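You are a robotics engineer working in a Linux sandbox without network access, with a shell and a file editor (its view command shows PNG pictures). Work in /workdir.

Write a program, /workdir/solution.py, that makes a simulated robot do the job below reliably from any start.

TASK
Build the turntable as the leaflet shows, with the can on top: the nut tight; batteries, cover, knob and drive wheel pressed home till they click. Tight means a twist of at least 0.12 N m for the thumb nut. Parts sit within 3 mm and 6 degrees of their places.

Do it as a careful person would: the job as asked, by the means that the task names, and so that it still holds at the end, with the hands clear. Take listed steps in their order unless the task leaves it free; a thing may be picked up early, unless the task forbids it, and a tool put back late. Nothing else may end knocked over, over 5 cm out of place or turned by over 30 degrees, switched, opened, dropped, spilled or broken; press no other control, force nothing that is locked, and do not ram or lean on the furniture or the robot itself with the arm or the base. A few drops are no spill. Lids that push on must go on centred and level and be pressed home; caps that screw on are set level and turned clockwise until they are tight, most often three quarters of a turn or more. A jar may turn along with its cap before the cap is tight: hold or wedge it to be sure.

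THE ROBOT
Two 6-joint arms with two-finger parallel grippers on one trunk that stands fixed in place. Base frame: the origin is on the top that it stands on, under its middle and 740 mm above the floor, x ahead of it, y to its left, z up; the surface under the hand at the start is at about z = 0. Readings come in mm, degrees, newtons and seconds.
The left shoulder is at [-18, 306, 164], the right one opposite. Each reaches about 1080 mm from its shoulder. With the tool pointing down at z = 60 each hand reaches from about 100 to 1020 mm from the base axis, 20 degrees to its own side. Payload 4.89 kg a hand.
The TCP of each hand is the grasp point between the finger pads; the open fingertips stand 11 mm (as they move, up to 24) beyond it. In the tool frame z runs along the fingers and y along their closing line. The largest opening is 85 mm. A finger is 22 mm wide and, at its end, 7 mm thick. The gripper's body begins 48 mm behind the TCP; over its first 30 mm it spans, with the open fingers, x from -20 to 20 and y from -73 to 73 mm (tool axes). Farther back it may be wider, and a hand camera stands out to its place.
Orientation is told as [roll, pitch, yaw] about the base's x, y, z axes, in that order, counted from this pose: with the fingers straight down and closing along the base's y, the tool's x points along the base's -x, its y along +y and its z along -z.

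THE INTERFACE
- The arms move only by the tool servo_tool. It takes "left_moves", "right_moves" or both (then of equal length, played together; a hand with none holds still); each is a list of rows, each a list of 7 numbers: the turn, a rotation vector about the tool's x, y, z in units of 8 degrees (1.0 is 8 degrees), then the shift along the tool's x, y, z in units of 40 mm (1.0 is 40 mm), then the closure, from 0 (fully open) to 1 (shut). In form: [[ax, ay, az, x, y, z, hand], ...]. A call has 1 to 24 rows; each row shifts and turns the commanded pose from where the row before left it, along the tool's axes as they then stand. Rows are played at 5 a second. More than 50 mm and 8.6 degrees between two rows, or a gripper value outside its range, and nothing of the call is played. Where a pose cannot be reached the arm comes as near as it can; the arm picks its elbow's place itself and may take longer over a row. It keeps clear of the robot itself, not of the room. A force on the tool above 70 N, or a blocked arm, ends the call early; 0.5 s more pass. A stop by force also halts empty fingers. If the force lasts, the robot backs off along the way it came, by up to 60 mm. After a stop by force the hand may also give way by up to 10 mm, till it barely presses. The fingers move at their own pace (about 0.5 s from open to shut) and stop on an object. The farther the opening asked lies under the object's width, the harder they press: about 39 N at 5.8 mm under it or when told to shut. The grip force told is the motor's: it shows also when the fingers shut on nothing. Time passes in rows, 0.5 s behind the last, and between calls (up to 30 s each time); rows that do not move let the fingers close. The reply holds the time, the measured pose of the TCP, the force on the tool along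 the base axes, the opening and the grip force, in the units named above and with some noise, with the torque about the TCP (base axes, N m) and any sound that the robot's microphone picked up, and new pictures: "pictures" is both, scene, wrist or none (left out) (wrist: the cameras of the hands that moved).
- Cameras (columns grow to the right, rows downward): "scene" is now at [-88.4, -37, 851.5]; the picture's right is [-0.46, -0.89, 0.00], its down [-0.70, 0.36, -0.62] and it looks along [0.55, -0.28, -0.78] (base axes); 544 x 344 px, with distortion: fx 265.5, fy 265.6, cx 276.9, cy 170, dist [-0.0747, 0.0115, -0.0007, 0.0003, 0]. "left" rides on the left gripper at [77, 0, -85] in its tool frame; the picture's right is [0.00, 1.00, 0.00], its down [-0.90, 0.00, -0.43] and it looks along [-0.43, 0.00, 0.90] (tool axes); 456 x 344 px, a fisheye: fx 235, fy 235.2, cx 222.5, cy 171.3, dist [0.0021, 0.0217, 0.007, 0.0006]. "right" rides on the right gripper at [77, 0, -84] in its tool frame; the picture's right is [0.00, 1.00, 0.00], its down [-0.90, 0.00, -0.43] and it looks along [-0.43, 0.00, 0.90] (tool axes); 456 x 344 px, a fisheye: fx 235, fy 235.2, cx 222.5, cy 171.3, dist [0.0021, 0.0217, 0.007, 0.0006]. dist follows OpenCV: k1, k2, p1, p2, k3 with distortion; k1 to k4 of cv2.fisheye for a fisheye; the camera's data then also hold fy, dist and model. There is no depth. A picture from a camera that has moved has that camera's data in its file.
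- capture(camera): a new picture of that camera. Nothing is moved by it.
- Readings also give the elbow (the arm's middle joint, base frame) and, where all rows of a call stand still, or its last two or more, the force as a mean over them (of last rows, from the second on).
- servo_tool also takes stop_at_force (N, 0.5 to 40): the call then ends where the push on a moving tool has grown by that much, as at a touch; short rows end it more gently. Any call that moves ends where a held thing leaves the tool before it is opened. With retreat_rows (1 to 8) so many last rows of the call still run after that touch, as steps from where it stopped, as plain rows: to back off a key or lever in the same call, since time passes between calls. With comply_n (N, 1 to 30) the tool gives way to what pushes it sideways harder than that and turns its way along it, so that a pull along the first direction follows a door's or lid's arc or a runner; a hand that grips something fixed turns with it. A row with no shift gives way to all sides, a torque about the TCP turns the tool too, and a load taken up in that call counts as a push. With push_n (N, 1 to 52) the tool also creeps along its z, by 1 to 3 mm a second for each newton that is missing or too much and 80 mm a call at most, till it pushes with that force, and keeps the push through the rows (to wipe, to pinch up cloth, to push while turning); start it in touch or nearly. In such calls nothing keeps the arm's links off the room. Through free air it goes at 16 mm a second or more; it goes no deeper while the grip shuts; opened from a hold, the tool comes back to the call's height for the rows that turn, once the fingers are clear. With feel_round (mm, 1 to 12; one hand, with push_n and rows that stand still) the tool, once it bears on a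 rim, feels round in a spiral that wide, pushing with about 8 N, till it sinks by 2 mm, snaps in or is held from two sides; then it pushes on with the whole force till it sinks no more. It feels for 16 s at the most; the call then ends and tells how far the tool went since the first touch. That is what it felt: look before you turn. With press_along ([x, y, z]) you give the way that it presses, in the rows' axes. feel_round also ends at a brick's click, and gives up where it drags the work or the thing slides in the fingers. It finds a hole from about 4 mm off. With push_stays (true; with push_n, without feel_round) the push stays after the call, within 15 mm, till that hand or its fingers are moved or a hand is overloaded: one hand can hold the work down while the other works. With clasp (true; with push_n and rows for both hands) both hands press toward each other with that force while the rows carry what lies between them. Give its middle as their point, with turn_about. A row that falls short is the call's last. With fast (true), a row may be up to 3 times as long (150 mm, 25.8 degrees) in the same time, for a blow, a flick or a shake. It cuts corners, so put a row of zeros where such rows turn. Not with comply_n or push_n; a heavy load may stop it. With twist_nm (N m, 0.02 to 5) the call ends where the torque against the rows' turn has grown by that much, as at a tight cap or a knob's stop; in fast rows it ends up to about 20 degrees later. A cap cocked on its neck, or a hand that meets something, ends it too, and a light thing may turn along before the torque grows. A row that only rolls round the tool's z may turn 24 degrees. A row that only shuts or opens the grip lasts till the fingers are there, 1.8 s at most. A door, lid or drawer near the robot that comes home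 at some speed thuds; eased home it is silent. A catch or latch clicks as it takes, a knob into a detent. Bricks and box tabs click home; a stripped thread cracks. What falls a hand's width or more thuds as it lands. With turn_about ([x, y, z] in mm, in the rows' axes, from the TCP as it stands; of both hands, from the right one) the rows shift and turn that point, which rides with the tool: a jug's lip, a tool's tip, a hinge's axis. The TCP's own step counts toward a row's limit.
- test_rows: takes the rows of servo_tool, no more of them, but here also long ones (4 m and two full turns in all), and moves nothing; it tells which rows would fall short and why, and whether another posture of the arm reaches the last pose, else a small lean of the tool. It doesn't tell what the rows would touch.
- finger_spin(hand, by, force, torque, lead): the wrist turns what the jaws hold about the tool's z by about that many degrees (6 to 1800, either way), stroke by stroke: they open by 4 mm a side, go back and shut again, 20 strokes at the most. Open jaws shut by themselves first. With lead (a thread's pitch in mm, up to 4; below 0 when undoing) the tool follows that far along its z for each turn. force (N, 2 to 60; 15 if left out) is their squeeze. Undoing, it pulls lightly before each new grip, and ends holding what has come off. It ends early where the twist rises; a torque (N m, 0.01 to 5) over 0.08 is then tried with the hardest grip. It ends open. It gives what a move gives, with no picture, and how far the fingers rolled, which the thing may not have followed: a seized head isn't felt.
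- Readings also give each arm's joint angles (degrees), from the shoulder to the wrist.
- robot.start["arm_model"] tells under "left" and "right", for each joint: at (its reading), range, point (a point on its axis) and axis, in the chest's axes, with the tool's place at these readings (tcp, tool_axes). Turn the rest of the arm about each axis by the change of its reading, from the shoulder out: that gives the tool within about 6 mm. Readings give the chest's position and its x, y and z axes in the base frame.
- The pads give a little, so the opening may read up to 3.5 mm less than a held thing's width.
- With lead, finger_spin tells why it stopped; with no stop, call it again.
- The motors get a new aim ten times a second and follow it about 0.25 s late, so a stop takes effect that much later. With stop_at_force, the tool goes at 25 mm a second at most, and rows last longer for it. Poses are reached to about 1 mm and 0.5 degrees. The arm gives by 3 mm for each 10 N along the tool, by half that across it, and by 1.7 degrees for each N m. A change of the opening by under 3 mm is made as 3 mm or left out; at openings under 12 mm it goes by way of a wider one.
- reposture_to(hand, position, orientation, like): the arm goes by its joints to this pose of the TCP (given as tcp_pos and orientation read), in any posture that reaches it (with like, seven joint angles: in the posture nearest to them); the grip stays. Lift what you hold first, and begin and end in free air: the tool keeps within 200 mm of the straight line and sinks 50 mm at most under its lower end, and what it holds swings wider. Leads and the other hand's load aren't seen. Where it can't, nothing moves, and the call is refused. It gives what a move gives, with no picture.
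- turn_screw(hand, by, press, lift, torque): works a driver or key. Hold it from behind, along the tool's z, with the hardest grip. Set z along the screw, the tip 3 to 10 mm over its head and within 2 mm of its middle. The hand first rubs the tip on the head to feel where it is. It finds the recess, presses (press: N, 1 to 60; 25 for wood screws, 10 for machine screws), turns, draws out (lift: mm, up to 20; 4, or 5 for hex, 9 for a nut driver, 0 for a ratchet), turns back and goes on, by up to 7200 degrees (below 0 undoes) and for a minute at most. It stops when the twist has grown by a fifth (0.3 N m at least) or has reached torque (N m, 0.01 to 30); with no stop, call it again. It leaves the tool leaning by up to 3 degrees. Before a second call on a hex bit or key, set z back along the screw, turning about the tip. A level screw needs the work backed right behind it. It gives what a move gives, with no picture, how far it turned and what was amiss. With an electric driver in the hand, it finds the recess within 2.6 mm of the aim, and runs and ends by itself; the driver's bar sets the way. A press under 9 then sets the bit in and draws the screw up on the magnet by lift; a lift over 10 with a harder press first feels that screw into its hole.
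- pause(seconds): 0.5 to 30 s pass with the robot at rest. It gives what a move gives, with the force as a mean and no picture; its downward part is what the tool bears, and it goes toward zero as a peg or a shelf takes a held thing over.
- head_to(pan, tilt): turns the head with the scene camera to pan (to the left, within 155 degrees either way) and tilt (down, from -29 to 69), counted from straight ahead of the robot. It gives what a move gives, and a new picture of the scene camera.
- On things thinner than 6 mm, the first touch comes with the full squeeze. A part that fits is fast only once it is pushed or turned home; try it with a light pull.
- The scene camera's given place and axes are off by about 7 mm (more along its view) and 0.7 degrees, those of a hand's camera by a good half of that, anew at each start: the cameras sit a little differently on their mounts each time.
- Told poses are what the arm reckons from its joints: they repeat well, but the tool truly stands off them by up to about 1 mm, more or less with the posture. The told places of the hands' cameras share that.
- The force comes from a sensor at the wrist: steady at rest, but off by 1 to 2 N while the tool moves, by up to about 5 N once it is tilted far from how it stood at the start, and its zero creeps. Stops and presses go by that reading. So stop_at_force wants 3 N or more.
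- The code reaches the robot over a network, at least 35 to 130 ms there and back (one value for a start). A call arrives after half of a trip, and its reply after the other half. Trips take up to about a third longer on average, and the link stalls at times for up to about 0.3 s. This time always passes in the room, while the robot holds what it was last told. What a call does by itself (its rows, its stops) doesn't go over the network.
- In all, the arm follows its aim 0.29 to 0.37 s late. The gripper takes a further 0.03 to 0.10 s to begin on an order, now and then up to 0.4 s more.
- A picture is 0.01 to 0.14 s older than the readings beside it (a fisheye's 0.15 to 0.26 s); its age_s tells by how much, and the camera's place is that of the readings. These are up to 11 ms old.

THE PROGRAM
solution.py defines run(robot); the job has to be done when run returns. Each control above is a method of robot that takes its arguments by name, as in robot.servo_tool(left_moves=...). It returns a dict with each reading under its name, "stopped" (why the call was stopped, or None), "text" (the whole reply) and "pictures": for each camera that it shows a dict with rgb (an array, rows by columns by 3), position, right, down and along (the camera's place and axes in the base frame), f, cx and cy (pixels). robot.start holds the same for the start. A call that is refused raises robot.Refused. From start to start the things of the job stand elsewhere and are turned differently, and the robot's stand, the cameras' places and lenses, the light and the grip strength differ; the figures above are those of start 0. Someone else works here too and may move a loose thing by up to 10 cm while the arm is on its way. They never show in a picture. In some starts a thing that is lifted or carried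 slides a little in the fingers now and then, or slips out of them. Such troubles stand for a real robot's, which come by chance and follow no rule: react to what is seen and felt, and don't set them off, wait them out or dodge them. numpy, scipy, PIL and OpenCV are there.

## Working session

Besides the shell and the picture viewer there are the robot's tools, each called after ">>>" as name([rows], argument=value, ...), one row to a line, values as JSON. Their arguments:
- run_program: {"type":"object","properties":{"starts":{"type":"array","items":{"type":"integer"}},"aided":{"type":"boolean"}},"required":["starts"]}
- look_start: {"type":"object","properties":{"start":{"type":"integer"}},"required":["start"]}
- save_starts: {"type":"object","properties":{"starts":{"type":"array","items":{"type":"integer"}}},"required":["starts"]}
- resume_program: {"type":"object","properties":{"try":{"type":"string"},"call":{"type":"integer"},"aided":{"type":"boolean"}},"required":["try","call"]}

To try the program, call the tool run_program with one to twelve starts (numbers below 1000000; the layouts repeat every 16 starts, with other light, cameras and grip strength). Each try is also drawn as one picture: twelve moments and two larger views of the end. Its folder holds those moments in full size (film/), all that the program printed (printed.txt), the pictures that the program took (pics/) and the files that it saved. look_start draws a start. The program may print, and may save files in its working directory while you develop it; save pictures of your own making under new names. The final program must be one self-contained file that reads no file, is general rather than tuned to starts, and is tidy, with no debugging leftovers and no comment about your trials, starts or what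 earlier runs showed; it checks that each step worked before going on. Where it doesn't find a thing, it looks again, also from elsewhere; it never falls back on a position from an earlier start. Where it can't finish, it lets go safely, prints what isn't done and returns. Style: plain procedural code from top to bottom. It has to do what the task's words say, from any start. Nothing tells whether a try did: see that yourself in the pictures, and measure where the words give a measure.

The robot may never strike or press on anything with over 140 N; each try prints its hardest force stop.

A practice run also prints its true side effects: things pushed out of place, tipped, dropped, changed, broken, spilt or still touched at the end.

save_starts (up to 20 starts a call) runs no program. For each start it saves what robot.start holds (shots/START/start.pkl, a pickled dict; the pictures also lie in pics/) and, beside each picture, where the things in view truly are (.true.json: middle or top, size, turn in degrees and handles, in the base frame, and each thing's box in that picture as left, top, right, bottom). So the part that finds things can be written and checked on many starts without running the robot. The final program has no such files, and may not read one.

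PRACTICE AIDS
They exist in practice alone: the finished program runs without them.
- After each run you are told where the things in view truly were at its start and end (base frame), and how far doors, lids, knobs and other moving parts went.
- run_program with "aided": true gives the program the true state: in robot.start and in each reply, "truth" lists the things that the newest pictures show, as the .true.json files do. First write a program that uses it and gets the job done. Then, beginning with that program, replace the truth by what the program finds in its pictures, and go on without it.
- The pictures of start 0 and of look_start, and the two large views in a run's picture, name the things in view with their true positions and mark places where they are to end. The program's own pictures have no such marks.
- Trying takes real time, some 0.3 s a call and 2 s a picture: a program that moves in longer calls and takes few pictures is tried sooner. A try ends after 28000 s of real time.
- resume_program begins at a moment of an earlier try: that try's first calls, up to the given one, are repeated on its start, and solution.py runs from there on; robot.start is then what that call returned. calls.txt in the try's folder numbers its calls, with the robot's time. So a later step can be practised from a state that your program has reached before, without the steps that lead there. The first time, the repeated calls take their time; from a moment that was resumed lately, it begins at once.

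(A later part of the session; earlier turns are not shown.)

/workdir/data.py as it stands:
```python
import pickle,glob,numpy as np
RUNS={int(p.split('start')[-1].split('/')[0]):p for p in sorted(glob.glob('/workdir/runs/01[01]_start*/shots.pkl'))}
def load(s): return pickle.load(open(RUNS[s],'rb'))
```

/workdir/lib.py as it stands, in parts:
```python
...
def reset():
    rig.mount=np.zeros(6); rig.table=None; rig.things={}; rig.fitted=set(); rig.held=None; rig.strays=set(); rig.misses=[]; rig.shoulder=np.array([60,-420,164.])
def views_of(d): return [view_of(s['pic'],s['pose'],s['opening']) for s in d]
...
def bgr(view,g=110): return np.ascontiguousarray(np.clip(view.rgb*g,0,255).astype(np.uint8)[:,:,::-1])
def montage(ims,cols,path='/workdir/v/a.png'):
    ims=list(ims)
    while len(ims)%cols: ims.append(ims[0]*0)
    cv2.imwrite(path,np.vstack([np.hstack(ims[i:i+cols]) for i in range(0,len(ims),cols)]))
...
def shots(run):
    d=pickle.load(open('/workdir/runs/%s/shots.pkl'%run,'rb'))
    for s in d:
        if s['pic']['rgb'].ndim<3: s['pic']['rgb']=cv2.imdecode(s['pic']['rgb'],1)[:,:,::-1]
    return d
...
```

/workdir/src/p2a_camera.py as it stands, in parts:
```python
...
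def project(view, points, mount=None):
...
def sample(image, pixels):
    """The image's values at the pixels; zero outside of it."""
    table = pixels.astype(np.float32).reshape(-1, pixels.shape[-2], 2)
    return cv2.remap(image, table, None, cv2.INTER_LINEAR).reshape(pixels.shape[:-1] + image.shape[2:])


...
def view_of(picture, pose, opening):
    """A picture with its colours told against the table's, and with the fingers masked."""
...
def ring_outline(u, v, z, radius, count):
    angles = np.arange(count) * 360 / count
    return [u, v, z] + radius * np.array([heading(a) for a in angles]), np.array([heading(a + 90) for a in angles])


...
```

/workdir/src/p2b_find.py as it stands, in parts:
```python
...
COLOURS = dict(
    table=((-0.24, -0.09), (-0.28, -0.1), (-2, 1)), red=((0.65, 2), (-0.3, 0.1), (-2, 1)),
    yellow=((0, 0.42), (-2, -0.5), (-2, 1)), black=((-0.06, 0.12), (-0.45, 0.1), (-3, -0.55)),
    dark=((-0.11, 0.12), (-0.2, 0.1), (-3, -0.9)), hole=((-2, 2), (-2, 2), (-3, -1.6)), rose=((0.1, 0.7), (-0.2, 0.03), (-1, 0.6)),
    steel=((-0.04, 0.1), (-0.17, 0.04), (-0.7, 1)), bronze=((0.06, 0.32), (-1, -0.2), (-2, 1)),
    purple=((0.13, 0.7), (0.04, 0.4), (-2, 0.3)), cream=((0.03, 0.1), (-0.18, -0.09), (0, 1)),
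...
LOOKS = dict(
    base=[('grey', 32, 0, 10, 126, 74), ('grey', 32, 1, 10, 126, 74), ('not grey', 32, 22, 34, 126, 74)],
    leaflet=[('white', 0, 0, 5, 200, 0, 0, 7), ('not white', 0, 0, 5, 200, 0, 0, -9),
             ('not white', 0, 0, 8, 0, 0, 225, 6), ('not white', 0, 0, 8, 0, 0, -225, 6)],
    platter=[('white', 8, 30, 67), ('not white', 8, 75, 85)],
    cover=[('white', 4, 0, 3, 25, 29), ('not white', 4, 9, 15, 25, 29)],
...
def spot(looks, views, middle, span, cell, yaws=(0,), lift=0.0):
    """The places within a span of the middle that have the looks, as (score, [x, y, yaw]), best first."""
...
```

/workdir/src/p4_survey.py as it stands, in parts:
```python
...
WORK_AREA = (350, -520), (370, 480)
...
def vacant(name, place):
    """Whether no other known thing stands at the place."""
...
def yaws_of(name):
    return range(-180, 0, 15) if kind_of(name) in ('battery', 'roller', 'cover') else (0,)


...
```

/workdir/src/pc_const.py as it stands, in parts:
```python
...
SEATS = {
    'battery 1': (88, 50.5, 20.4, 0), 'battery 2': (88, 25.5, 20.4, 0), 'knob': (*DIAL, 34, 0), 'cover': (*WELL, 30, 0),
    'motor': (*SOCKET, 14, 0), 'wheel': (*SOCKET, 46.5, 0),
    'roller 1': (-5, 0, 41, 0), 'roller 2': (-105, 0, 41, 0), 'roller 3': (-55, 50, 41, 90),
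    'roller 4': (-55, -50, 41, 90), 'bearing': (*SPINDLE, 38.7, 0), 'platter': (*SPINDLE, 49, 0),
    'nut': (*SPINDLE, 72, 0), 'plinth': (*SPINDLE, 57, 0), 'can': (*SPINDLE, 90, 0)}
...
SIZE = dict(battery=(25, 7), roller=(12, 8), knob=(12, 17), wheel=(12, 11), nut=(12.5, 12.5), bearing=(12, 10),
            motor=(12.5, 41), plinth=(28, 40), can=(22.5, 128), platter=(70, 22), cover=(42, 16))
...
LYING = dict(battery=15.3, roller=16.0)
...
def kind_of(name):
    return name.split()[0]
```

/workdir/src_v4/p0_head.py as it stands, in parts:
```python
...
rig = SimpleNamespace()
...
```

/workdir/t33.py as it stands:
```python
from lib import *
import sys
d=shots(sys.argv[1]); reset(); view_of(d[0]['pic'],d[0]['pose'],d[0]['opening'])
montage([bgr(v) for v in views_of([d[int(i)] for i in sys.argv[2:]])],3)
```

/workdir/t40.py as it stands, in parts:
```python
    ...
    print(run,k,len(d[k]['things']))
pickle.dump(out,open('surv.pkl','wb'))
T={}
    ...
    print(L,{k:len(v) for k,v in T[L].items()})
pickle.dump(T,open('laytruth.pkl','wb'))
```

```bash
cd /workdir && cat > t41.py <<'E'
from lib import *
import sys
S=pickle.load(open('surv.pkl','rb')); T=pickle.load(open('laytruth.pkl','rb'))
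exec(open('t41v.py').read())
res={}
for run,s in S.items():
    L=int(run.split('start')[1])%16
    reset(); V=views_of(s['shots']); rig.mount=s['mount']
    for label,(kind,looks) in VAR.items():
        order=list(LOOKS)
        rig.things={k:v for k,v in s['things'].items() if order.index(kind_of(k))<order.index(kind)}
        name=[n for n in SEATS if kind_of(n)==kind][0]
        z=LYING.get(kind,0); cell=2*(2 if SIZE[kind][0]>26 else 1)
        P=[(q,np.r_[p,z]) for q,p in spot(looks,V,*WORK_AREA,cell,yaws_of(name))[:30] if vacant(name,np.r_[p,z])]
        tr=np.array(T[L][kind]); tol=12+SIZE[kind][0]/3
        good=[max([q for q,p in P if np.hypot(*(p[:2]-t))<tol],default=0) for t in tr]
        bad=max([(q,tuple(p[:2].astype(int).tolist())) for q,p in P if np.hypot(*(p[:2]-tr).T).min()>SIZE[kind][0]+6],default=(0,None))
        res.setdefault(label,[]).append((min(good),bad[0],run,bad[1]))
for label,r in res.items():
    g=np.array([x[0] for x in r]); b=np.array([x[1] for x in r])
    print(label,'true min/10%%/med %.2f %.2f %.2f'%(g.min(),np.percentile(g,10),np.median(g)),'false med/max %.2f %.2f'%(np.median(b),b.max()))
    print('    worst',[(x[2],round(float(x[0]),2),round(float(x[1]),2),x[3]) for x in sorted(r,key=lambda x:x[0]-x[1])[:4]])
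E
echo "VAR={k:(k,LOOKS[k]) for k in LOOKS if k not in ('base','leaflet')}" > t41v.py; time python t41.py
```

```text
platter true min/10%/med 0.86 0.96 0.98 false med/max 0.36 0.44
    worst [('028_start19', 0.86, 0.42, (718, -812)), ('021_start13', 0.96, 0.43, (718, -764)), ('038_start86', 0.97, 0.44, (614, -956)), ('024_start6', 0.98, 0.43, (622, -952))]
cover true min/10%/med 0.92 0.94 0.96 false med/max 0.49 0.52
    worst [('032_start27', 0.93, 0.51, (694, -804)), ('032_start29', 0.93, 0.51, (694, -724)), ('021_start11', 0.94, 0.51, (694, -800)), ('028_start19', 0.93, 0.49, (690, -808))]
can true min/10%/med 0.59 0.65 0.75 false med/max 0.09 0.21
    worst [('028_start18', 0.59, 0.14, (232, -252)), ('038_start77', 0.67, 0.2, (526, -304)), ('036_start61', 0.6, 0.13, (202, -214)), ('032_start23', 0.61, 0.11, (194, -218))]
plinth true min/10%/med 0.79 0.84 0.87 false med/max 0.09 0.27
    worst [('036_start61', 0.85, 0.25, (678, -740)), ('038_start77', 0.85, 0.23, (690, -744)), ('032_start29', 0.85, 0.23, (686, -744)), ('021_start13', 0.86, 0.23, (686, -740))]
battery true min/10%/med 0.76 0.82 0.88 false med/max 0.22 0.56
    worst [('036_start62', 0.87, 0.56, (-20, -220)), ('036_start61', 0.82, 0.5, (-20, -218)), ('033_start42', 0.84, 0.49, (-20, -222)), ('028_start17', 0.76, 0.36, (-20, -216))]
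knob true min/10%/med 0.81 0.83 0.88 false med/max 0.00 0.00
    worst [('038_start70', 0.81, 0.0, None), ('036_start61', 0.82, 0.0, None), ('038_start95', 0.82, 0.0, None), ('028_start22', 0.82, 0.0, None)]
wheel true min/10%/med 0.22 0.57 0.67 false med/max 0.09 0.18
    worst [('028_start17', 0.22, 0.1, (258, -704)), ('032_start23', 0.32, 0.1, (208, -688)), ('028_start19', 0.59, 0.17, (410, -696)), ('038_start90', 0.55, 0.11, (308, -700))]
nut true min/10%/med 0.47 0.53 0.76 false med/max 0.36 0.46
    worst [('021_start11', 0.48, 0.43, (274, -108)), ('032_start27', 0.47, 0.35, (272, -106)), ('038_start68', 0.49, 0.33, (212, -146)), ('038_start111', 0.54, 0.33, (228, -306))]
motor true min/10%/med 0.00 0.53 0.67 false med/max 0.13 0.31
    worst [('023_start15', 0.0, 0.21, (402, -40)), ('036_start61', 0.4, 0.17, (4, -316)), ('033_start46', 0.39, 0.14, (198, -160)), ('038_start95', 0.52, 0.19, (402, -48))]
roller true min/10%/med 0.80 0.83 0.86 false med/max 0.02 0.24
    worst [('038_start86', 0.9, 0.24, (324, -54)), ('029_start21', 0.89, 0.22, (318, -40)), ('038_start77', 0.86, 0.17, (342, -40)), ('036_start61', 0.86, 0.16, (342, -42))]
bearing true min/10%/med 0.21 0.29 0.50 false med/max 0.20 0.29
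    worst [('033_start42', 0.21, 0.23, (226, -752)), ('038_start79', 0.22, 0.23, (386, -62)), ('023_start1', 0.22, 0.21, (182, -750)), ('028_start19', 0.22, 0.21, (268, -764))]
real	1m50.825s
user	1m53.084s
sys	0m1.518s
```

```bash
cd /workdir && cat > t42.py <<'E'
from lib import *
import sys
S=pickle.load(open('surv.pkl','rb')); T=pickle.load(open('laytruth.pkl','rb'))
ims=[]
for a in sys.argv[1:]:
    run,what=a.split(':'); s=S[run]; L=int(run.split('start')[1])%16
    reset(); V=views_of(s['shots']); rig.mount=s['mount']
    p=np.r_[T[L][what][0] if what in T[L] else eval(what),10.]
    def wt(v):
        r=p-v.place; return float(sample(v.clear,project(v,p)[None])[0])*(r[2]**2/(r@r))**2
    for v in sorted(V,key=lambda v:-wt(v))[:3]:
        c=project(v,p); w=40*v.focal[0]/np.linalg.norm(p-v.place)
        im=cv2.remap(bgr(v),(c+(np.indices((130,130)).T/65-1)*w).astype(np.float32),None,cv2.INTER_CUBIC)
        cv2.putText(im,'%s %s %.2f'%(run[9:],what[:4],wt(v)),(2,10),0,0.35,(255,255,255)); ims.append(im)
montage(ims,9)
E
python t42.py 033_start42:bearing 033_start42:226,-752 023_start1:bearing 023_start1:182,-750 028_start19:bearing 028_start19:268,-764 038_start79:386,-62 028_start17:wheel 032_start23:wheel 021_start11:nut 021_start11:274,-108 038_start68:nut 038_start68:212,-146 038_start111:228,-306 023_start15:motor 036_start61:motor 033_start46:motor 036_start62:-20,-220
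```

```text
(no output)
```

View /workdir/v/a.png

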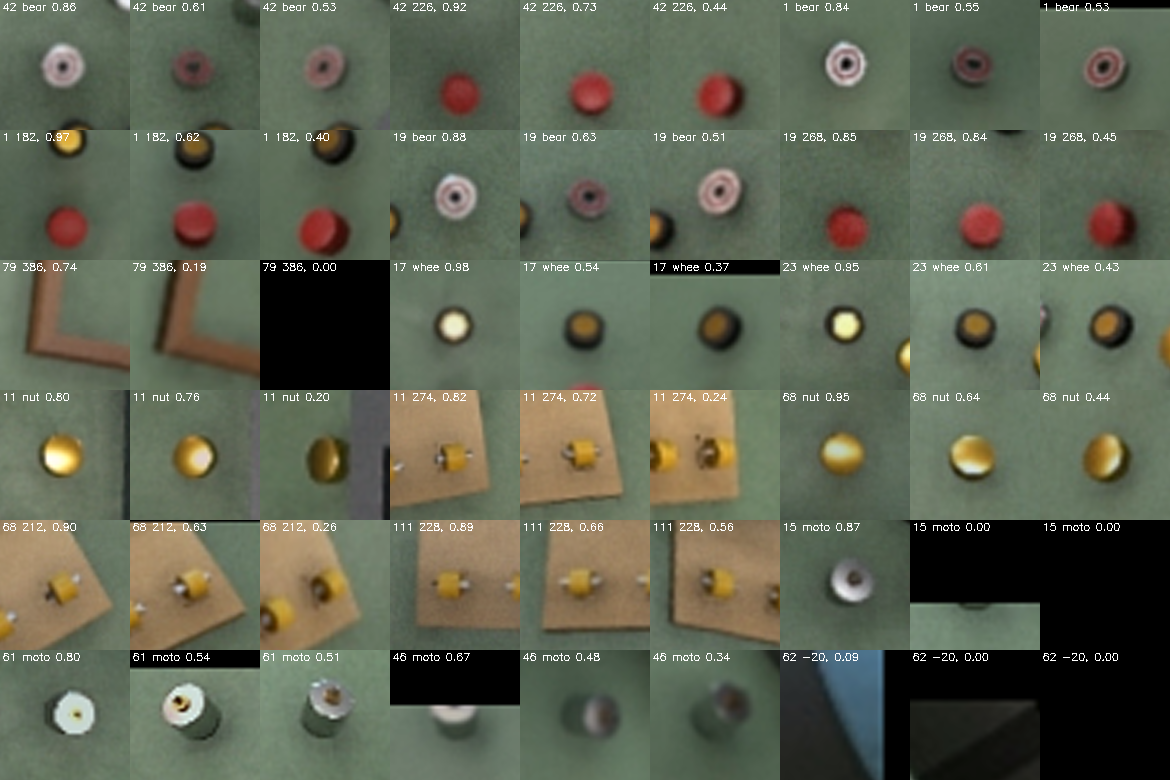

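```bash
cd /workdir && cat > t43.py <<'E'
from lib import *
S=pickle.load(open('surv.pkl','rb')); T=pickle.load(open('laytruth.pkl','rb'))
R={}
for run,s in S.items():
    L=int(run.split('start')[1])%16
    reset(); V=views_of(s['shots']); rig.mount=s['mount']
    items=[('bear ring',T[L]['bearing'][0],10,8),('bear ctr',T[L]['bearing'][0],10,1.5),('wheel hub',T[L]['wheel'][0],11,3),('wheel ring',T[L]['wheel'][0],11,10),('nut in',T[L]['nut'][0],12,4),('nut out',T[L]['nut'][0],12,10),('motor ctr',T[L]['motor'][0],31,2),('motor ring',T[L]['motor'][0],30,9)]
    if L==15: items+=[('trivet',(396,-74),12,2)]
    for lab,p,z,r in items:
        for v in V:
            pts=ring_outline(*p,z,r,12)[0]; ray=pts[0]-v.place
            w=sample(v.clear,project(v,pts)).min()*(ray[2]**2/(ray@ray))**2
            if w>0.4: R.setdefault(lab,[]).append(np.median(sample(v.tones,project(v,pts)),0))
for k,v in R.items(): print(k,len(v)); print(np.percentile(np.array(v),[0,2,10,25,50,75,90,98,100],axis=0).T)
E
python t43.py
```

```text
bear ring 93
[[ 0.06  0.08  0.1   0.15  0.21  0.26  0.31  0.33  0.34]
 [-0.12 -0.07 -0.05 -0.04 -0.02 -0.01  0.    0.03  0.05]
 [-0.53 -0.42 -0.27 -0.19  0.06  0.28  0.4   0.48  0.66]]
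bear ctr 97
[[-0.1  -0.04 -0.01  0.02  0.05  0.12  0.17  0.19  0.21]
 [-0.15 -0.13 -0.11 -0.07 -0.04 -0.01  0.01  0.02  0.06]
 [-1.23 -1.06 -0.9  -0.75 -0.58 -0.37 -0.14  0.09  0.4 ]]
wheel hub 119
[[-0.01  0.06  0.2   0.22  0.24  0.25  0.27  0.3   0.32]
 [-0.98 -0.92 -0.87 -0.84 -0.81 -0.75 -0.69 -0.58 -0.16]
 [-0.7  -0.66 -0.59 -0.38 -0.17  0.06  0.3   0.57  0.73]]
wheel ring 117
[[-0.06 -0.05 -0.02  0.    0.03  0.05  0.07  0.08  0.1 ]
 [-0.52 -0.45 -0.37 -0.31 -0.25 -0.21 -0.19 -0.16 -0.15]
 [-1.09 -1.01 -0.88 -0.79 -0.68 -0.59 -0.5  -0.38 -0.25]]
nut in 134
[[-0.    0.04  0.1   0.18  0.25  0.27  0.28  0.32  0.33]
 [-1.23 -1.16 -1.08 -1.02 -0.96 -0.78 -0.6  -0.48 -0.4 ]
 [-0.56 -0.47 -0.26 -0.11  0.06  0.31  0.5   0.62  0.73]]
nut out 134
[[ 0.08  0.12  0.14  0.16  0.18  0.2   0.22  0.24  0.25]
 [-0.9  -0.84 -0.79 -0.75 -0.69 -0.64 -0.6  -0.54 -0.48]
 [-0.53 -0.46 -0.35 -0.13 -0.01  0.11  0.24  0.35  0.37]]
motor ctr 92
[[-0.02  0.04  0.08  0.1   0.13  0.16  0.24  0.28  0.31]
 [-0.49 -0.46 -0.41 -0.32 -0.26 -0.21 -0.17 -0.12 -0.09]
 [-0.81 -0.65 -0.47 -0.39 -0.15  0.21  0.51  0.7   0.72]]
motor ring 91
[[-0.07 -0.05 -0.03 -0.01  0.    0.02  0.06  0.1   0.12]
 [-0.13 -0.09 -0.05 -0.04 -0.03 -0.01  0.    0.02  0.03]
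 [-0.52 -0.26 -0.1   0.03  0.31  0.59  0.75  0.82  0.86]]
trivet 7
[[ 0.22  0.22  0.22  0.23  0.25  0.26  0.26  0.26  0.26]
 [-0.2  -0.2  -0.19 -0.19 -0.19 -0.17 -0.17 -0.16 -0.16]
 [-0.08 -0.08 -0.07 -0.07 -0.06 -0.02 -0.01  0.    0.  ]]
```

```bash
cd /workdir && cat > t41v.py <<'E'
COLOURS['pink']=((0.08,0.7),(-0.11,0.04),(-1,0.7))
COLOURS['brass']=((0,0.42),(-2,-0.4),(-2,1))
COLOURS['tyre']=((-0.06,0.12),(-0.5,0.1),(-3,-0.45))
VAR={'b1':('bearing',[('not brown',10,0,3.5),('not red',10,0,4),('pink',10,6,10),('not table',10,5,11),('not pink',10,16,22)]),
'b2':('bearing',[('not brown',10,0,3.5),('not red',10,0,4),('pink',10,6,10),('not pink',10,16,22)]),
'b3':('bearing',[('not brown',10,0,3.5),('not red',10,0,4),('pink',10,6,10),('pink',10,7,9),('not pink',10,16,22)]),
'w1':('wheel',[('brass', 11, 0, 4.5), ('tyre', 11, 8.5, 11.5), ('not black', 11, 18, 24)]),
'n1':('nut',[('brass', 12, 0, 7), ('yellow', 12, 8, 11.5), ('not yellow', 12, 17, 23)]),
'n2':('nut',[('not table', 12, 0, 7), ('yellow', 12, 7, 11.5),('yellow', 12, 8, 11.5), ('not yellow', 12, 17, 23)]),
'm1':('motor',[('brown', 31, 0, 3), ('steel', 30, 7, 11.5), ('table', 30, 17, 24)]),
}
E
time python t41.py; cat t34.py
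```

```text
b1 true min/10%/med 0.46 0.57 0.68 false med/max 0.13 0.23
    worst [('023_start15', 0.47, 0.21, (580, -918)), ('036_start61', 0.46, 0.19, (692, -758)), ('038_start111', 0.59, 0.22, (582, -916)), ('032_start31', 0.59, 0.2, (582, -918))]
b2 true min/10%/med 0.48 0.60 0.74 false med/max 0.17 0.27
    worst [('023_start15', 0.49, 0.24, (580, -920)), ('036_start61', 0.48, 0.23, (692, -758)), ('028_start18', 0.49, 0.14, (320, -746)), ('038_start111', 0.63, 0.25, (582, -916))]
b3 true min/10%/med 0.38 0.52 0.66 false med/max 0.06 0.15
    worst [('036_start61', 0.4, 0.11, (692, -758)), ('028_start18', 0.38, 0.04, (462, -794)), ('023_start15', 0.47, 0.1, (580, -920)), ('032_start30', 0.51, 0.11, (720, -782))]
w1 true min/10%/med 0.30 0.63 0.72 false med/max 0.16 0.28
    worst [('028_start17', 0.3, 0.22, (258, -702)), ('032_start23', 0.45, 0.2, (208, -688)), ('028_start19', 0.66, 0.27, (410, -696)), ('038_start90', 0.59, 0.18, (308, -700))]
n1 true min/10%/med 0.53 0.59 0.81 false med/max 0.39 0.48
    worst [('021_start11', 0.54, 0.43, (274, -106)), ('032_start27', 0.54, 0.38, (272, -106)), ('038_start68', 0.54, 0.34, (212, -146)), ('038_start111', 0.6, 0.36, (226, -306))]
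n2 true min/10%/med 0.44 0.56 0.74 false med/max 0.21 0.28
    worst [('038_start68', 0.44, 0.18, (234, -182)), ('021_start11', 0.53, 0.23, (274, -106)), ('032_start27', 0.53, 0.2, (272, -106)), ('033_start46', 0.48, 0.14, (262, -282))]
m1 true min/10%/med 0.42 0.76 0.83 false med/max 0.38 0.61
    worst [('036_start61', 0.42, 0.36, (494, -926)), ('021_start13', 0.78, 0.58, (488, -920)), ('038_start77', 0.76, 0.54, (492, -934)), ('022_start13', 0.8, 0.58, (486, -924))]
# offline examine: run idx(log number of the examine line) name x y z
from lib import *
import lib,sys
from multiprocessing import Pool
def job(a):
    run,i,name,p=a
    d=shots(run); reset(); view_of(d[0]['pic'],d[0]['pose'],d[0]['opening']); rig.mount=d[i-1]['mount']; rig.things=dict(d[i-1]['things']); rig.fitted=set(d[i-1]['fitted'])
    V=iter(views_of(d[i-4:i])); lib.view_from=lambda pose: next(V); out=[]; lib.note=lambda *a: out.append(' '.join(map(str,a)))
    q,o,f=examine(name,np.array(p,float))
    return f'{run} {i} '+'\n    '.join(out)+f'  => {q:.2f}'
if __name__=='__main__':
    J=[('033_start32',61,'knob',(262,-638,8.5)),('033_start32',309,'plinth',(190,-470,20)),('033_start32',195,'bearing',(238,-638,12)),('033_start32',191,'bearing',(300,-634,12)),('033_start35',327,'wheel',(396,-490,32)),('033_start35',331,'wheel',(390,-550,32)),('033_start46',227,'plinth',(454,-564,40)),('033_start42',39,'battery 2',(374,-496,39)),('033_start42',25,'battery 1',(382,-326,7)),('033_start32',121,'cover',(282,-652,21)),('033_start32',271,'platter',(366,-296,26)),('033_start32',37,'battery 2',(336,-342,20)),('033_start42',71,'motor',(198,-602,26)),('033_start42',181,'nut',(324,-656,6))]
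    for r in Pool(8).imap(job,J): print(r)
real	0m59.549s
user	1m1.757s
sys	0m1.677s
```

```bash
cd /workdir && cat > t44.py <<'E'
from lib import *
out=[]
S=pickle.load(open('surv.pkl','rb'))
for run in S:
    d=pickle.load(open(f'runs/{run}/shots.pkl','rb'))
    keep=[]
    for i,s in enumerate(d):
        n=s['tag']
        if not n or s['held'] or n not in s['things']: continue
        p=s['things'][n]
        if np.hypot(*(s['pose'][:2]-p[:2]))<70 and s['pose'][2]<p[3]+SIZE[kind_of(n)][1]+110 and s['opening']<84:
            s['i']=i; s['truth']=None; keep.append(s)
    out.append((run,d[0],keep))
    for s in [d[0]]+keep:
        if s['pic']['rgb'].ndim==3: s['pic']['rgb']=cv2.imencode('.jpg',s['pic']['rgb'][:,:,::-1],[cv2.IMWRITE_JPEG_QUALITY,97,cv2.IMWRITE_JPEG_SAMPLING_FACTOR,0x111111])[1]
pickle.dump(out,open('close.pkl','wb')); print(sum(len(o[2]) for o in out))
E
python t44.py; cat > t45.py <<'E'
from lib import *
exec(open('t41v.py').read())
def dec(s): return dict(s['pic'],rgb=cv2.imdecode(s['pic']['rgb'],1)[:,:,::-1])
res={}
for run,first,keep in pickle.load(open('close.pkl','rb')):
    reset(); view_of(dec(first),first['pose'],first['opening'])
    for s in keep:
        n=s['tag']; kind=kind_of(n)
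        if not any(k==kind for k,_ in VAR.values()): continue
        rig.mount=s['mount']; v=view_of(dec(s),s['pose'],s['opening']); p=s['things'][n]; seat=n in s['fitted']
        for label,(k,looks) in VAR.items():
            if k!=kind: continue
            if seat: P=spot([q for q in looks if not q[0].startswith(('not','table'))],[v],p,0,1.5,p[2:3],p[3]-LYING.get(kind,0))
            else: P=spot(looks,[v],p,24,1.5*(2 if SIZE[kind][0]>26 else 1),yaws_of(n),p[3]-LYING.get(kind,0))
            res.setdefault((label,'seat' if seat else 'sight'),[]).append((round(float(P[0][0]) if P else 0,2),run,s['i']))
for k,r in sorted(res.items()):
    r.sort(); print(k,len(r),'med',r[len(r)//2][0],[(a,b[1:3]+b[8:],c) for a,b,c in r[:9]])
E
cat >> t41v.py <<'E'
VAR={k:v for k,v in VAR.items() if k in('b1','n2','w1')}
VAR.update({k:(k,LOOKS[k]) for k in LOOKS if k not in ('base','leaflet')})
E
time python t45.py
```

```text
1816
('b1', 'seat') 38 med 0.86 [(0.4, '32t24', 54), (0.48, '31t44', 63), (0.51, '28t18', 54), (0.52, '38t86', 71), (0.55, '19t14', 59), (0.55, '32t23', 54), (0.59, '38t95', 54), (0.61, '38t68', 54), (0.66, '38t63', 54)]
('b1', 'sight') 72 med 0.64 [(0, '38t79', 51), (0.31, '29t21', 112), (0.32, '38t74', 64), (0.33, '38t78', 52), (0.34, '36t62', 143), (0.36, '28t18', 52), (0.41, '32t27', 52), (0.45, '19t14', 57), (0.45, '32t24', 52)]
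('battery', 'seat') 86 med 0.86 [(0.81, '24t12', 25), (0.81, '28t19', 18), (0.82, '31t38', 27), (0.82, '32t25', 29), (0.82, '32t31', 18), (0.82, '36t63', 35), (0.82, '38t86', 31), (0.83, '19t14', 18), (0.83, '21t11', 18)]
('battery', 'sight') 180 med 0.84 [(0.69, '23t1', 12), (0.73, '23t1', 36), (0.76, '21t13', 23), (0.76, '32t26', 18), (0.76, '33t42', 28), (0.76, '38t90', 18), (0.77, '21t12', 12), (0.77, '23t15', 36), (0.77, '32t25', 12)]
('bearing', 'seat') 38 med 0.86 [(0.53, '31t44', 63), (0.58, '32t24', 54), (0.59, '28t18', 54), (0.63, '32t23', 54), (0.66, '38t68', 54), (0.69, '31t38', 73), (0.7, '38t95', 54), (0.72, '38t78', 54), (0.73, '29t21', 114)]
('bearing', 'sight') 72 med 0.68 [(0.13, '38t79', 51), (0.32, '38t74', 64), (0.42, '32t27', 52), (0.44, '28t18', 52), (0.49, '29t21', 112), (0.49, '38t77', 62), (0.5, '32t24', 52), (0.5, '33t35', 560), (0.51, '31t38', 71)]
('can', 'seat') 34 med 0.67 [(0.45, '38t68', 80), (0.57, '38t95', 80), (0.59, '36t61', 268), (0.6, '32t24', 79), (0.6, '38t74', 92), (0.61, '19t0', 70), (0.62, '29t20', 258), (0.63, '36t62', 211), (0.63, '38t63', 70)]
('can', 'sight') 69 med 0.64 [(0.45, '38t68', 78), (0.46, '38t95', 78), (0.49, '36t61', 246), (0.51, '28t22', 81), (0.51, '38t63', 68), (0.51, '38t68', 77), (0.52, '31t44', 77), (0.52, '38t70', 80), (0.53, '28t17', 99)]
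('cover', 'seat') 41 med 0.9 [(0.74, '31t44', 35), (0.81, '32t27', 26), (0.81, '38t76', 26), (0.84, '38t74', 38), (0.85, '38t70', 38), (0.86, '19t0', 26), (0.86, '32t23', 26), (0.86, '32t26', 28), (0.86, '33t42', 58)]
('cover', 'sight') 86 med 0.79 [(0.1, '33t32', 100), (0.55, '38t111', 24), (0.55, '38t95', 24), (0.57, '32t27', 24), (0.58, '28t22', 37), (0.58, '31t44', 33), (0.59, '32t31', 24), (0.6, '24t6', 31), (0.6, '38t63', 24)]
('knob', 'seat') 42 med 0.97 [(0.95, '28t17', 22), (0.95, '38t95', 22), (0.96, '38t90', 34), (0.97, '19t0', 22), (0.97, '19t14', 22), (0.97, '21t11', 22), (0.97, '21t12', 22), (0.97, '21t13', 33), (0.97, '23t1', 62)]
('knob', 'sight') 86 med 0.94 [(0, '38t90', 22), (0.8, '33t42', 42), (0.84, '36t60', 51), (0.87, '31t44', 29), (0.92, '19t0', 20), (0.92, '21t11', 20), (0.92, '21t12', 20), (0.92, '21t13', 31), (0.92, '23t1', 50)]
('motor', 'seat') 42 med 0.89 [(0.62, '38t86', 43), (0.65, '38t76', 30), (0.72, '33t46', 100), (0.72, '38t78', 30), (0.75, '33t35', 314), (0.76, '32t25', 41), (0.79, '28t18', 30), (0.79, '36t61', 120), (0.8, '29t21', 70)]
('motor', 'sight') 83 med 0.85 [(0.09, '24t6', 34), (0.34, '19t14', 28), (0.35, '38t78', 28), (0.41, '32t30', 42), (0.47, '36t62', 58), (0.48, '33t46', 78), (0.52, '33t32', 134), (0.62, '32t30', 41), (0.66, '19t0', 27)]
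('n2', 'seat') 36 med 0.74 [(0.6, '33t46', 214), (0.63, '38t77', 72), (0.64, '28t22', 75), (0.64, '32t23', 73), (0.64, '38t63', 62), (0.64, '38t68', 72), (0.66, '36t61', 240), (0.66, '38t111', 72), (0.68, '28t19', 71)]
('n2', 'sight') 74 med 0.89 [(0.85, '19t0', 60), (0.85, '19t14', 65), (0.85, '21t11', 60), (0.85, '21t13', 71), (0.85, '28t17', 91), (0.85, '28t19', 69), (0.85, '28t22', 73), (0.85, '29t20', 198), (0.85, '29t21', 130)]
('nut', 'seat') 36 med 0.82 [(0.73, '33t46', 214), (0.75, '38t77', 72), (0.76, '28t22', 75), (0.76, '32t23', 73), (0.76, '38t63', 62), (0.76, '38t68', 72), (0.77, '36t61', 240), (0.77, '38t111', 72), (0.78, '28t19', 71)]
('nut', 'sight') 74 med 0.92 [(0.88, '19t0', 60), (0.88, '21t11', 60), (0.88, '28t19', 69), (0.88, '29t21', 130), (0.88, '32t23', 60), (0.88, '32t30', 79), (0.88, '33t46', 192), (0.88, '36t61', 208), (0.88, '36t62', 161)]
('platter', 'seat') 37 med 0.96 [(0.52, '38t86', 75), (0.91, '38t70', 70), (0.94, '28t22', 71), (0.94, '32t26', 60), (0.94, '33t32', 282), (0.95, '19t14', 63), (0.95, '21t11', 58), (0.95, '28t19', 67), (0.95, '29t20', 196)]
('platter', 'sight') 76 med 0.9 [(0.79, '32t24', 56), (0.81, '28t19', 65), (0.83, '32t26', 58), (0.83, '33t46', 188), (0.84, '28t19', 64), (0.84, '38t74', 68), (0.84, '38t86', 73), (0.85, '21t11', 56), (0.85, '29t20', 184)]
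('plinth', 'seat') 34 med 0.92 [(0.89, '38t86', 83), (0.9, '28t19', 75), (0.9, '29t20', 244), (0.9, '29t21', 166), (0.9, '38t63', 66), (0.91, '21t13', 77), (0.91, '31t44', 75), (0.91, '32t25', 77), (0.91, '32t29', 107)]
('plinth', 'sight') 74 med 0.88 [(0, '33t35', 623), (0.17, '38t95', 64), (0.21, '38t78', 64), (0.82, '28t19', 73), (0.82, '33t42', 192), (0.83, '29t21', 164), (0.83, '32t23', 75), (0.83, '32t24', 64), (0.83, '32t30', 83)]
('roller', 'seat') 165 med 0.96 [(0.76, '32t25', 49), (0.79, '32t23', 38), (0.86, '29t21', 98), (0.86, '38t79', 38), (0.86, '38t95', 38), (0.87, '29t20', 138), (0.88, '32t24', 38), (0.88, '38t68', 38), (0.89, '32t31', 38)]
('roller', 'sight') 336 med 0.86 [(0, '28t17', 50), (0.42, '38t111', 44), (0.55, '38t86', 65), (0.64, '28t19', 48), (0.66, '28t19', 40), (0.66, '38t70', 52), (0.67, '28t22', 61), (0.67, '38t95', 36), (0.68, '38t70', 56)]
('w1', 'seat') 41 med 0.92 [(0.84, '21t13', 45), (0.84, '28t18', 34), (0.85, '24t12', 41), (0.85, '36t60', 105), (0.88, '29t21', 84), (0.89, '31t44', 43), (0.89, '33t42', 86), (0.89, '38t68', 34), (0.89, '38t77', 34)]
('w1', 'sight') 84 med 0.76 [(0.33, '21t11', 32), (0.44, '38t74', 44), (0.53, '33t46', 102), (0.58, '19t0', 32), (0.6, '21t11', 31), (0.61, '32t30', 51), (0.62, '21t13', 43), (0.64, '38t74', 43), (0.65, '21t12', 32)]
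('wheel', 'seat') 41 med 0.92 [(0.83, '21t13', 45), (0.84, '28t18', 34), (0.84, '36t60', 105), (0.85, '24t12', 41), (0.88, '29t21', 84), (0.88, '38t77', 34), (0.89, '19t14', 39), (0.89, '31t44', 43), (0.89, '33t42', 86)]
('wheel', 'sight') 84 med 0.76 [(0.32, '21t11', 32), (0.44, '38t74', 44), (0.53, '33t46', 102), (0.58, '19t0', 32), (0.6, '21t11', 31), (0.61, '32t30', 51), (0.62, '21t13', 43), (0.64, '32t27', 32), (0.64, '38t74', 43)]
real	1m5.830s
user	1m5.939s
sys	0m0.064s
```

```bash
cd /workdir && cat > t41v.py <<'E'
COLOURS['pink']=((0.08,0.7),(-0.17,0.04),(-1,0.7))
VAR={'b4':('bearing',[('not brown',10,0,3.5),('not red',10,0,4),('pink',10,6,10),('not table',10,5,11),('not pink',10,16,22)]),
'b5':('bearing',[('not brown',10,0,3.5),('not red',10,0,4),('rose',10,6,10),('not table',10,5,11),('not rose',10,16,22)]),
'b6':('bearing',[('not brown',10,0,3.5),('not red',10,0,4),('pink',10,6.5,9.5),('not table',10,5,11),('not pink',10,16,22)]),
'b7':('bearing',[('not brown',10,0,3.5),('not bronze',10,0,3.5),('not red',10,0,4),('pink',10,6.5,9.5),('not table',10,5,11),('not pink',10,16,22)]),
}
E
python t41.py & python t45.py > o1.txt; wait; cat o1.txt
```

```text
b4 true min/10%/med 0.46 0.57 0.68 false med/max 0.14 0.23
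    worst [('023_start15', 0.47, 0.21, (580, -918)), ('036_start61', 0.46, 0.19, (692, -758)), ('038_start111', 0.59, 0.22, (582, -916)), ('038_start95', 0.55, 0.17, (386, -62))]
b5 true min/10%/med 0.41 0.52 0.66 false med/max 0.12 0.19
    worst [('036_start61', 0.41, 0.18, (-20, -322)), ('023_start15', 0.47, 0.18, (580, -918)), ('038_start68', 0.55, 0.18, (622, -906)), ('038_start95', 0.53, 0.17, (386, -62))]
b6 true min/10%/med 0.48 0.59 0.72 false med/max 0.15 0.25
    worst [('023_start15', 0.48, 0.24, (580, -918)), ('036_start61', 0.48, 0.2, (-20, -316)), ('038_start111', 0.62, 0.25, (582, -916)), ('023_start1', 0.59, 0.21, (620, -918))]
b7 true min/10%/med 0.46 0.58 0.71 false med/max 0.12 0.22
    worst [('023_start15', 0.46, 0.21, (580, -918)), ('036_start61', 0.47, 0.17, (-20, -316)), ('038_start111', 0.6, 0.22, (582, -916)), ('023_start1', 0.58, 0.19, (620, -918))]
('b4', 'seat') 38 med 0.87 [(0.53, '31t44', 63), (0.57, '32t24', 54), (0.59, '28t18', 54), (0.63, '32t23', 54), (0.66, '38t68', 54), (0.7, '31t38', 73), (0.71, '38t95', 54), (0.74, '29t21', 114), (0.74, '38t63', 54)]
('b4', 'sight') 72 med 0.65 [(0.03, '38t79', 51), (0.32, '38t74', 64), (0.42, '28t18', 52), (0.42, '32t27', 52), (0.48, '32t23', 52), (0.48, '32t24', 52), (0.49, '29t21', 112), (0.5, '33t35', 560), (0.5, '38t77', 62)]
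('b5', 'seat') 38 med 0.86 [(0.53, '31t44', 63), (0.58, '32t24', 54), (0.59, '28t18', 54), (0.63, '32t23', 54), (0.66, '38t68', 54), (0.69, '31t38', 73), (0.7, '38t95', 54), (0.72, '38t78', 54), (0.73, '29t21', 114)]
('b5', 'sight') 72 med 0.65 [(0.06, '38t79', 51), (0.31, '38t74', 64), (0.41, '32t27', 52), (0.42, '28t18', 52), (0.47, '32t23', 52), (0.48, '32t24', 52), (0.49, '29t21', 112), (0.49, '33t35', 560), (0.49, '38t77', 62)]
('b6', 'seat') 38 med 0.86 [(0.45, '31t44', 63), (0.47, '32t24', 54), (0.49, '28t18', 54), (0.54, '32t23', 54), (0.59, '38t68', 54), (0.63, '31t38', 73), (0.66, '38t95', 54), (0.68, '29t21', 114), (0.69, '38t78', 54)]
('b6', 'sight') 72 med 0.63 [(0.03, '38t79', 51), (0.32, '38t74', 64), (0.4, '28t18', 52), (0.4, '32t27', 52), (0.42, '29t21', 112), (0.44, '32t24', 52), (0.45, '32t23', 52), (0.45, '33t35', 560), (0.45, '38t77', 62)]
('b7', 'seat') 38 med 0.86 [(0.45, '31t44', 63), (0.47, '32t24', 54), (0.49, '28t18', 54), (0.54, '32t23', 54), (0.59, '38t68', 54), (0.63, '31t38', 73), (0.66, '38t95', 54), (0.68, '29t21', 114), (0.69, '38t78', 54)]
('b7', 'sight') 72 med 0.61 [(0.02, '38t79', 51), (0.31, '38t74', 64), (0.38, '28t18', 52), (0.39, '32t27', 52), (0.4, '29t21', 112), (0.42, '32t24', 52), (0.43, '32t23', 52), (0.43, '38t77', 62), (0.44, '31t38', 71)]
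```

```bash
cd /workdir && cat > t41v.py <<'E'
COLOURS['br2']=((0.06,0.32),(-1,-0.16),(-2,1))
COLOURS['br3']=((0.06,0.32),(-1,-0.13),(-2,1))
VAR={'m2':('motor',[('br2', 31, 0, 3), ('steel', 30, 7, 11.5), ('table', 30, 17, 24)]),
'm3':('motor',[('br3', 31, 0, 3), ('steel', 30, 7, 11.5), ('table', 30, 17, 24)]),
'm4':('motor',[('br3', 31, 0, 3), ('steel', 30, 7, 11.5),('not br3', 30, 7, 11.5), ('table', 30, 17, 24)]),
'm5':('motor',[('br2', 31, 0, 3), ('steel', 30, 7, 11.5),('not br2', 30, 7, 11.5), ('table', 30, 17, 24)]),
}
E
python t41.py & python t45.py > o1.txt; wait; cat o1.txt; grep -n motor runs/023_start15/log.txt | cut -c1-200 | head; python t42.py 021_start13:488,-920 023_start15:motor 023_start15:580,-918 023_start1:620,-918 036_start61:692,-758 036_start61:4,-316
```

```text
m2 true min/10%/med 0.20 0.63 0.77 false med/max 0.20 0.46
    worst [('023_start15', 0.2, 0.22, (402, -42)), ('036_start61', 0.41, 0.23, (494, -924)), ('032_start26', 0.69, 0.45, (488, -930)), ('032_start30', 0.63, 0.35, (596, -746))]
m3 true min/10%/med 0.41 0.69 0.80 false med/max 0.32 0.58
    worst [('036_start61', 0.41, 0.3, (470, -846)), ('023_start15', 0.46, 0.32, (370, -924)), ('032_start26', 0.73, 0.51, (490, -936)), ('021_start13', 0.8, 0.54, (488, -918))]
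m4 true min/10%/med 0.40 0.61 0.76 false med/max 0.15 0.21
    worst [('036_start61', 0.4, 0.17, (494, -930)), ('023_start15', 0.45, 0.16, (362, -918)), ('032_start30', 0.56, 0.15, (586, -724)), ('028_start19', 0.6, 0.16, (518, -902))]
m5 true min/10%/med 0.20 0.56 0.74 false med/max 0.13 0.23
    worst [('023_start15', 0.2, 0.14, (6, -350)), ('036_start61', 0.4, 0.15, (494, -924)), ('032_start30', 0.54, 0.15, (594, -756)), ('019_start14', 0.57, 0.19, (604, -756))]
('m2', 'seat') 42 med 0.91 [(0.69, '38t86', 43), (0.71, '38t76', 30), (0.74, '38t78', 30), (0.78, '33t35', 314), (0.79, '33t46', 100), (0.81, '36t61', 120), (0.82, '32t25', 41), (0.83, '28t18', 30), (0.83, '32t24', 30)]
('m2', 'sight') 83 med 0.86 [(0.25, '24t6', 34), (0.34, '19t14', 28), (0.35, '38t78', 28), (0.41, '32t30', 42), (0.47, '36t62', 58), (0.48, '33t46', 78), (0.52, '33t32', 134), (0.62, '32t30', 41), (0.67, '19t14', 27)]
('m3', 'seat') 42 med 0.93 [(0.74, '38t76', 30), (0.75, '38t86', 43), (0.76, '38t78', 30), (0.82, '33t35', 314), (0.82, '36t61', 120), (0.84, '28t18', 30), (0.84, '33t46', 100), (0.85, '32t24', 30), (0.86, '19t14', 35)]
('m3', 'sight') 83 med 0.87 [(0.34, '19t14', 28), (0.35, '38t78', 28), (0.38, '24t6', 34), (0.41, '32t30', 42), (0.47, '36t62', 58), (0.48, '33t46', 78), (0.52, '33t32', 134), (0.62, '32t30', 41), (0.67, '19t14', 27)]
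('m4', 'seat') 42 med 0.93 [(0.74, '38t76', 30), (0.75, '38t86', 43), (0.76, '38t78', 30), (0.82, '33t35', 314), (0.82, '36t61', 120), (0.84, '28t18', 30), (0.84, '33t46', 100), (0.85, '32t24', 30), (0.86, '19t14', 35)]
('m4', 'sight') 83 med 0.8 [(0.24, '19t14', 28), (0.25, '38t78', 28), (0.33, '32t30', 42), (0.37, '24t6', 34), (0.4, '33t32', 134), (0.4, '33t46', 78), (0.41, '36t62', 58), (0.46, '32t23', 28), (0.51, '19t14', 27)]
('m5', 'seat') 42 med 0.91 [(0.69, '38t86', 43), (0.71, '38t76', 30), (0.74, '38t78', 30), (0.78, '33t35', 314), (0.79, '33t46', 100), (0.81, '36t61', 120), (0.82, '32t25', 41), (0.83, '28t18', 30), (0.83, '32t24', 30)]
('m5', 'sight') 83 med 0.82 [(0.25, '24t6', 34), (0.26, '38t78', 28), (0.27, '19t14', 28), (0.34, '32t30', 42), (0.4, '33t46', 78), (0.41, '36t62', 58), (0.44, '33t32', 134), (0.49, '32t23', 28), (0.55, '32t30', 41)]
2:[11] survey {'base': array([ 318.4, -536. , -110.4]), 'leaflet': array([ 462., -608., -100.]), 'can': array([ 378., -868.,    0.,    0.]), 'plinth': array([ 366., -752.,    0.,    0.]), 'platter': a
10:[19] survey again ['battery 1', 'motor'] {'battery 1': None, 'motor': array([  94., -706.,    0.,    0.])}
```

View /workdir/v/a.png

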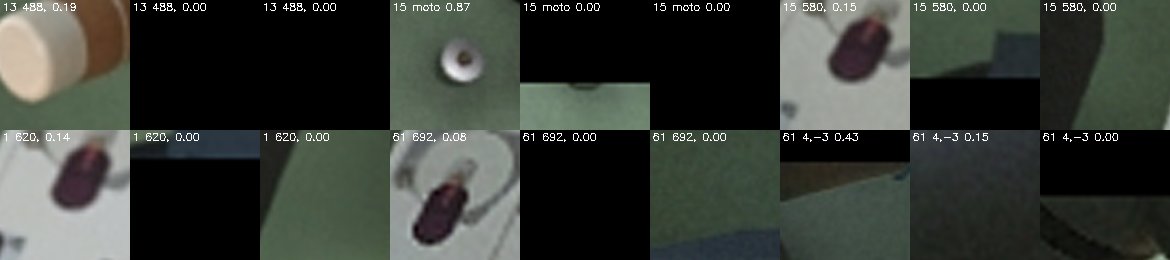

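```bash
cd /workdir && cat > t41v.py <<'E'
COLOURS['br3']=((0.06,0.32),(-1,-0.13),(-2,1))
VAR={'m6':('motor',[('br3', 31, 0, 3), ('steel', 30, 7, 11.5),('not cream', 30, 7, 11.5), ('table', 30, 17, 24)]),
'm7':('motor',[('br3', 31, 0, 3), ('steel', 30, 7, 11.5),('not cream', 30, 0, 11.5), ('table', 30, 17, 24)]),
'm8':('motor',[('br3', 31, 0, 3), ('steel', 30, 7, 11.5),('not cream', 30, 0, 3), ('table', 30, 17, 24)]),
}
E
python t41.py & python t45.py > o1.txt; wait; cat o1.txt; python t33.py 019_start14 28 27; cp v/a.png v/b.png;  python t33.py 038_start78 28 27; python -c "
import cv2,numpy as np
a=cv2.imread('v/a.png');b=cv2.imread('v/b.png');cv2.imwrite('v/a.png',np.vstack([a[:,:912],b[:,:912]]))"
```

```text
m6 true min/10%/med 0.38 0.57 0.70 false med/max 0.13 0.21
    worst [('036_start61', 0.38, 0.17, (2, -314)), ('023_start15', 0.45, 0.19, (402, -42)), ('023_start1', 0.54, 0.13, (400, -910)), ('028_start19', 0.56, 0.15, (518, -902))]
m7 true min/10%/med 0.36 0.56 0.64 false med/max 0.13 0.21
    worst [('036_start61', 0.36, 0.17, (2, -314)), ('023_start15', 0.44, 0.2, (402, -42)), ('023_start1', 0.47, 0.11, (404, -914)), ('028_start19', 0.52, 0.13, (518, -902))]
m8 true min/10%/med 0.39 0.46 0.65 false med/max 0.13 0.24
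    worst [('023_start15', 0.4, 0.22, (402, -42)), ('036_start61', 0.39, 0.17, (2, -314)), ('029_start20', 0.46, 0.21, (408, -46)), ('028_start17', 0.42, 0.11, (4, -320))]
('m6', 'seat') 42 med 0.93 [(0.74, '38t76', 30), (0.75, '38t86', 43), (0.76, '38t78', 30), (0.82, '33t35', 314), (0.82, '36t61', 120), (0.84, '28t18', 30), (0.84, '33t46', 100), (0.85, '32t24', 30), (0.86, '19t14', 35)]
('m6', 'sight') 83 med 0.77 [(0.3, '19t14', 28), (0.31, '38t78', 28), (0.34, '32t30', 42), (0.36, '24t6', 34), (0.42, '33t46', 78), (0.42, '36t62', 58), (0.48, '33t32', 134), (0.57, '32t30', 41), (0.6, '19t14', 27)]
('m7', 'seat') 42 med 0.93 [(0.74, '38t76', 30), (0.75, '38t86', 43), (0.76, '38t78', 30), (0.82, '33t35', 314), (0.82, '36t61', 120), (0.84, '28t18', 30), (0.84, '33t46', 100), (0.85, '32t24', 30), (0.86, '19t14', 35)]
('m7', 'sight') 83 med 0.77 [(0.3, '19t14', 28), (0.31, '38t78', 28), (0.34, '32t30', 42), (0.36, '24t6', 34), (0.42, '33t46', 78), (0.42, '36t62', 58), (0.48, '33t32', 134), (0.57, '32t30', 41), (0.6, '19t14', 27)]
('m8', 'seat') 42 med 0.93 [(0.74, '38t76', 30), (0.75, '38t86', 43), (0.76, '38t78', 30), (0.82, '33t35', 314), (0.82, '36t61', 120), (0.84, '28t18', 30), (0.84, '33t46', 100), (0.85, '32t24', 30), (0.86, '19t14', 35)]
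('m8', 'sight') 83 med 0.84 [(0.3, '19t14', 28), (0.31, '38t78', 28), (0.36, '24t6', 34), (0.36, '32t30', 42), (0.42, '36t62', 58), (0.43, '33t46', 78), (0.48, '33t32', 134), (0.58, '32t30', 41), (0.62, '19t14', 27)]
```

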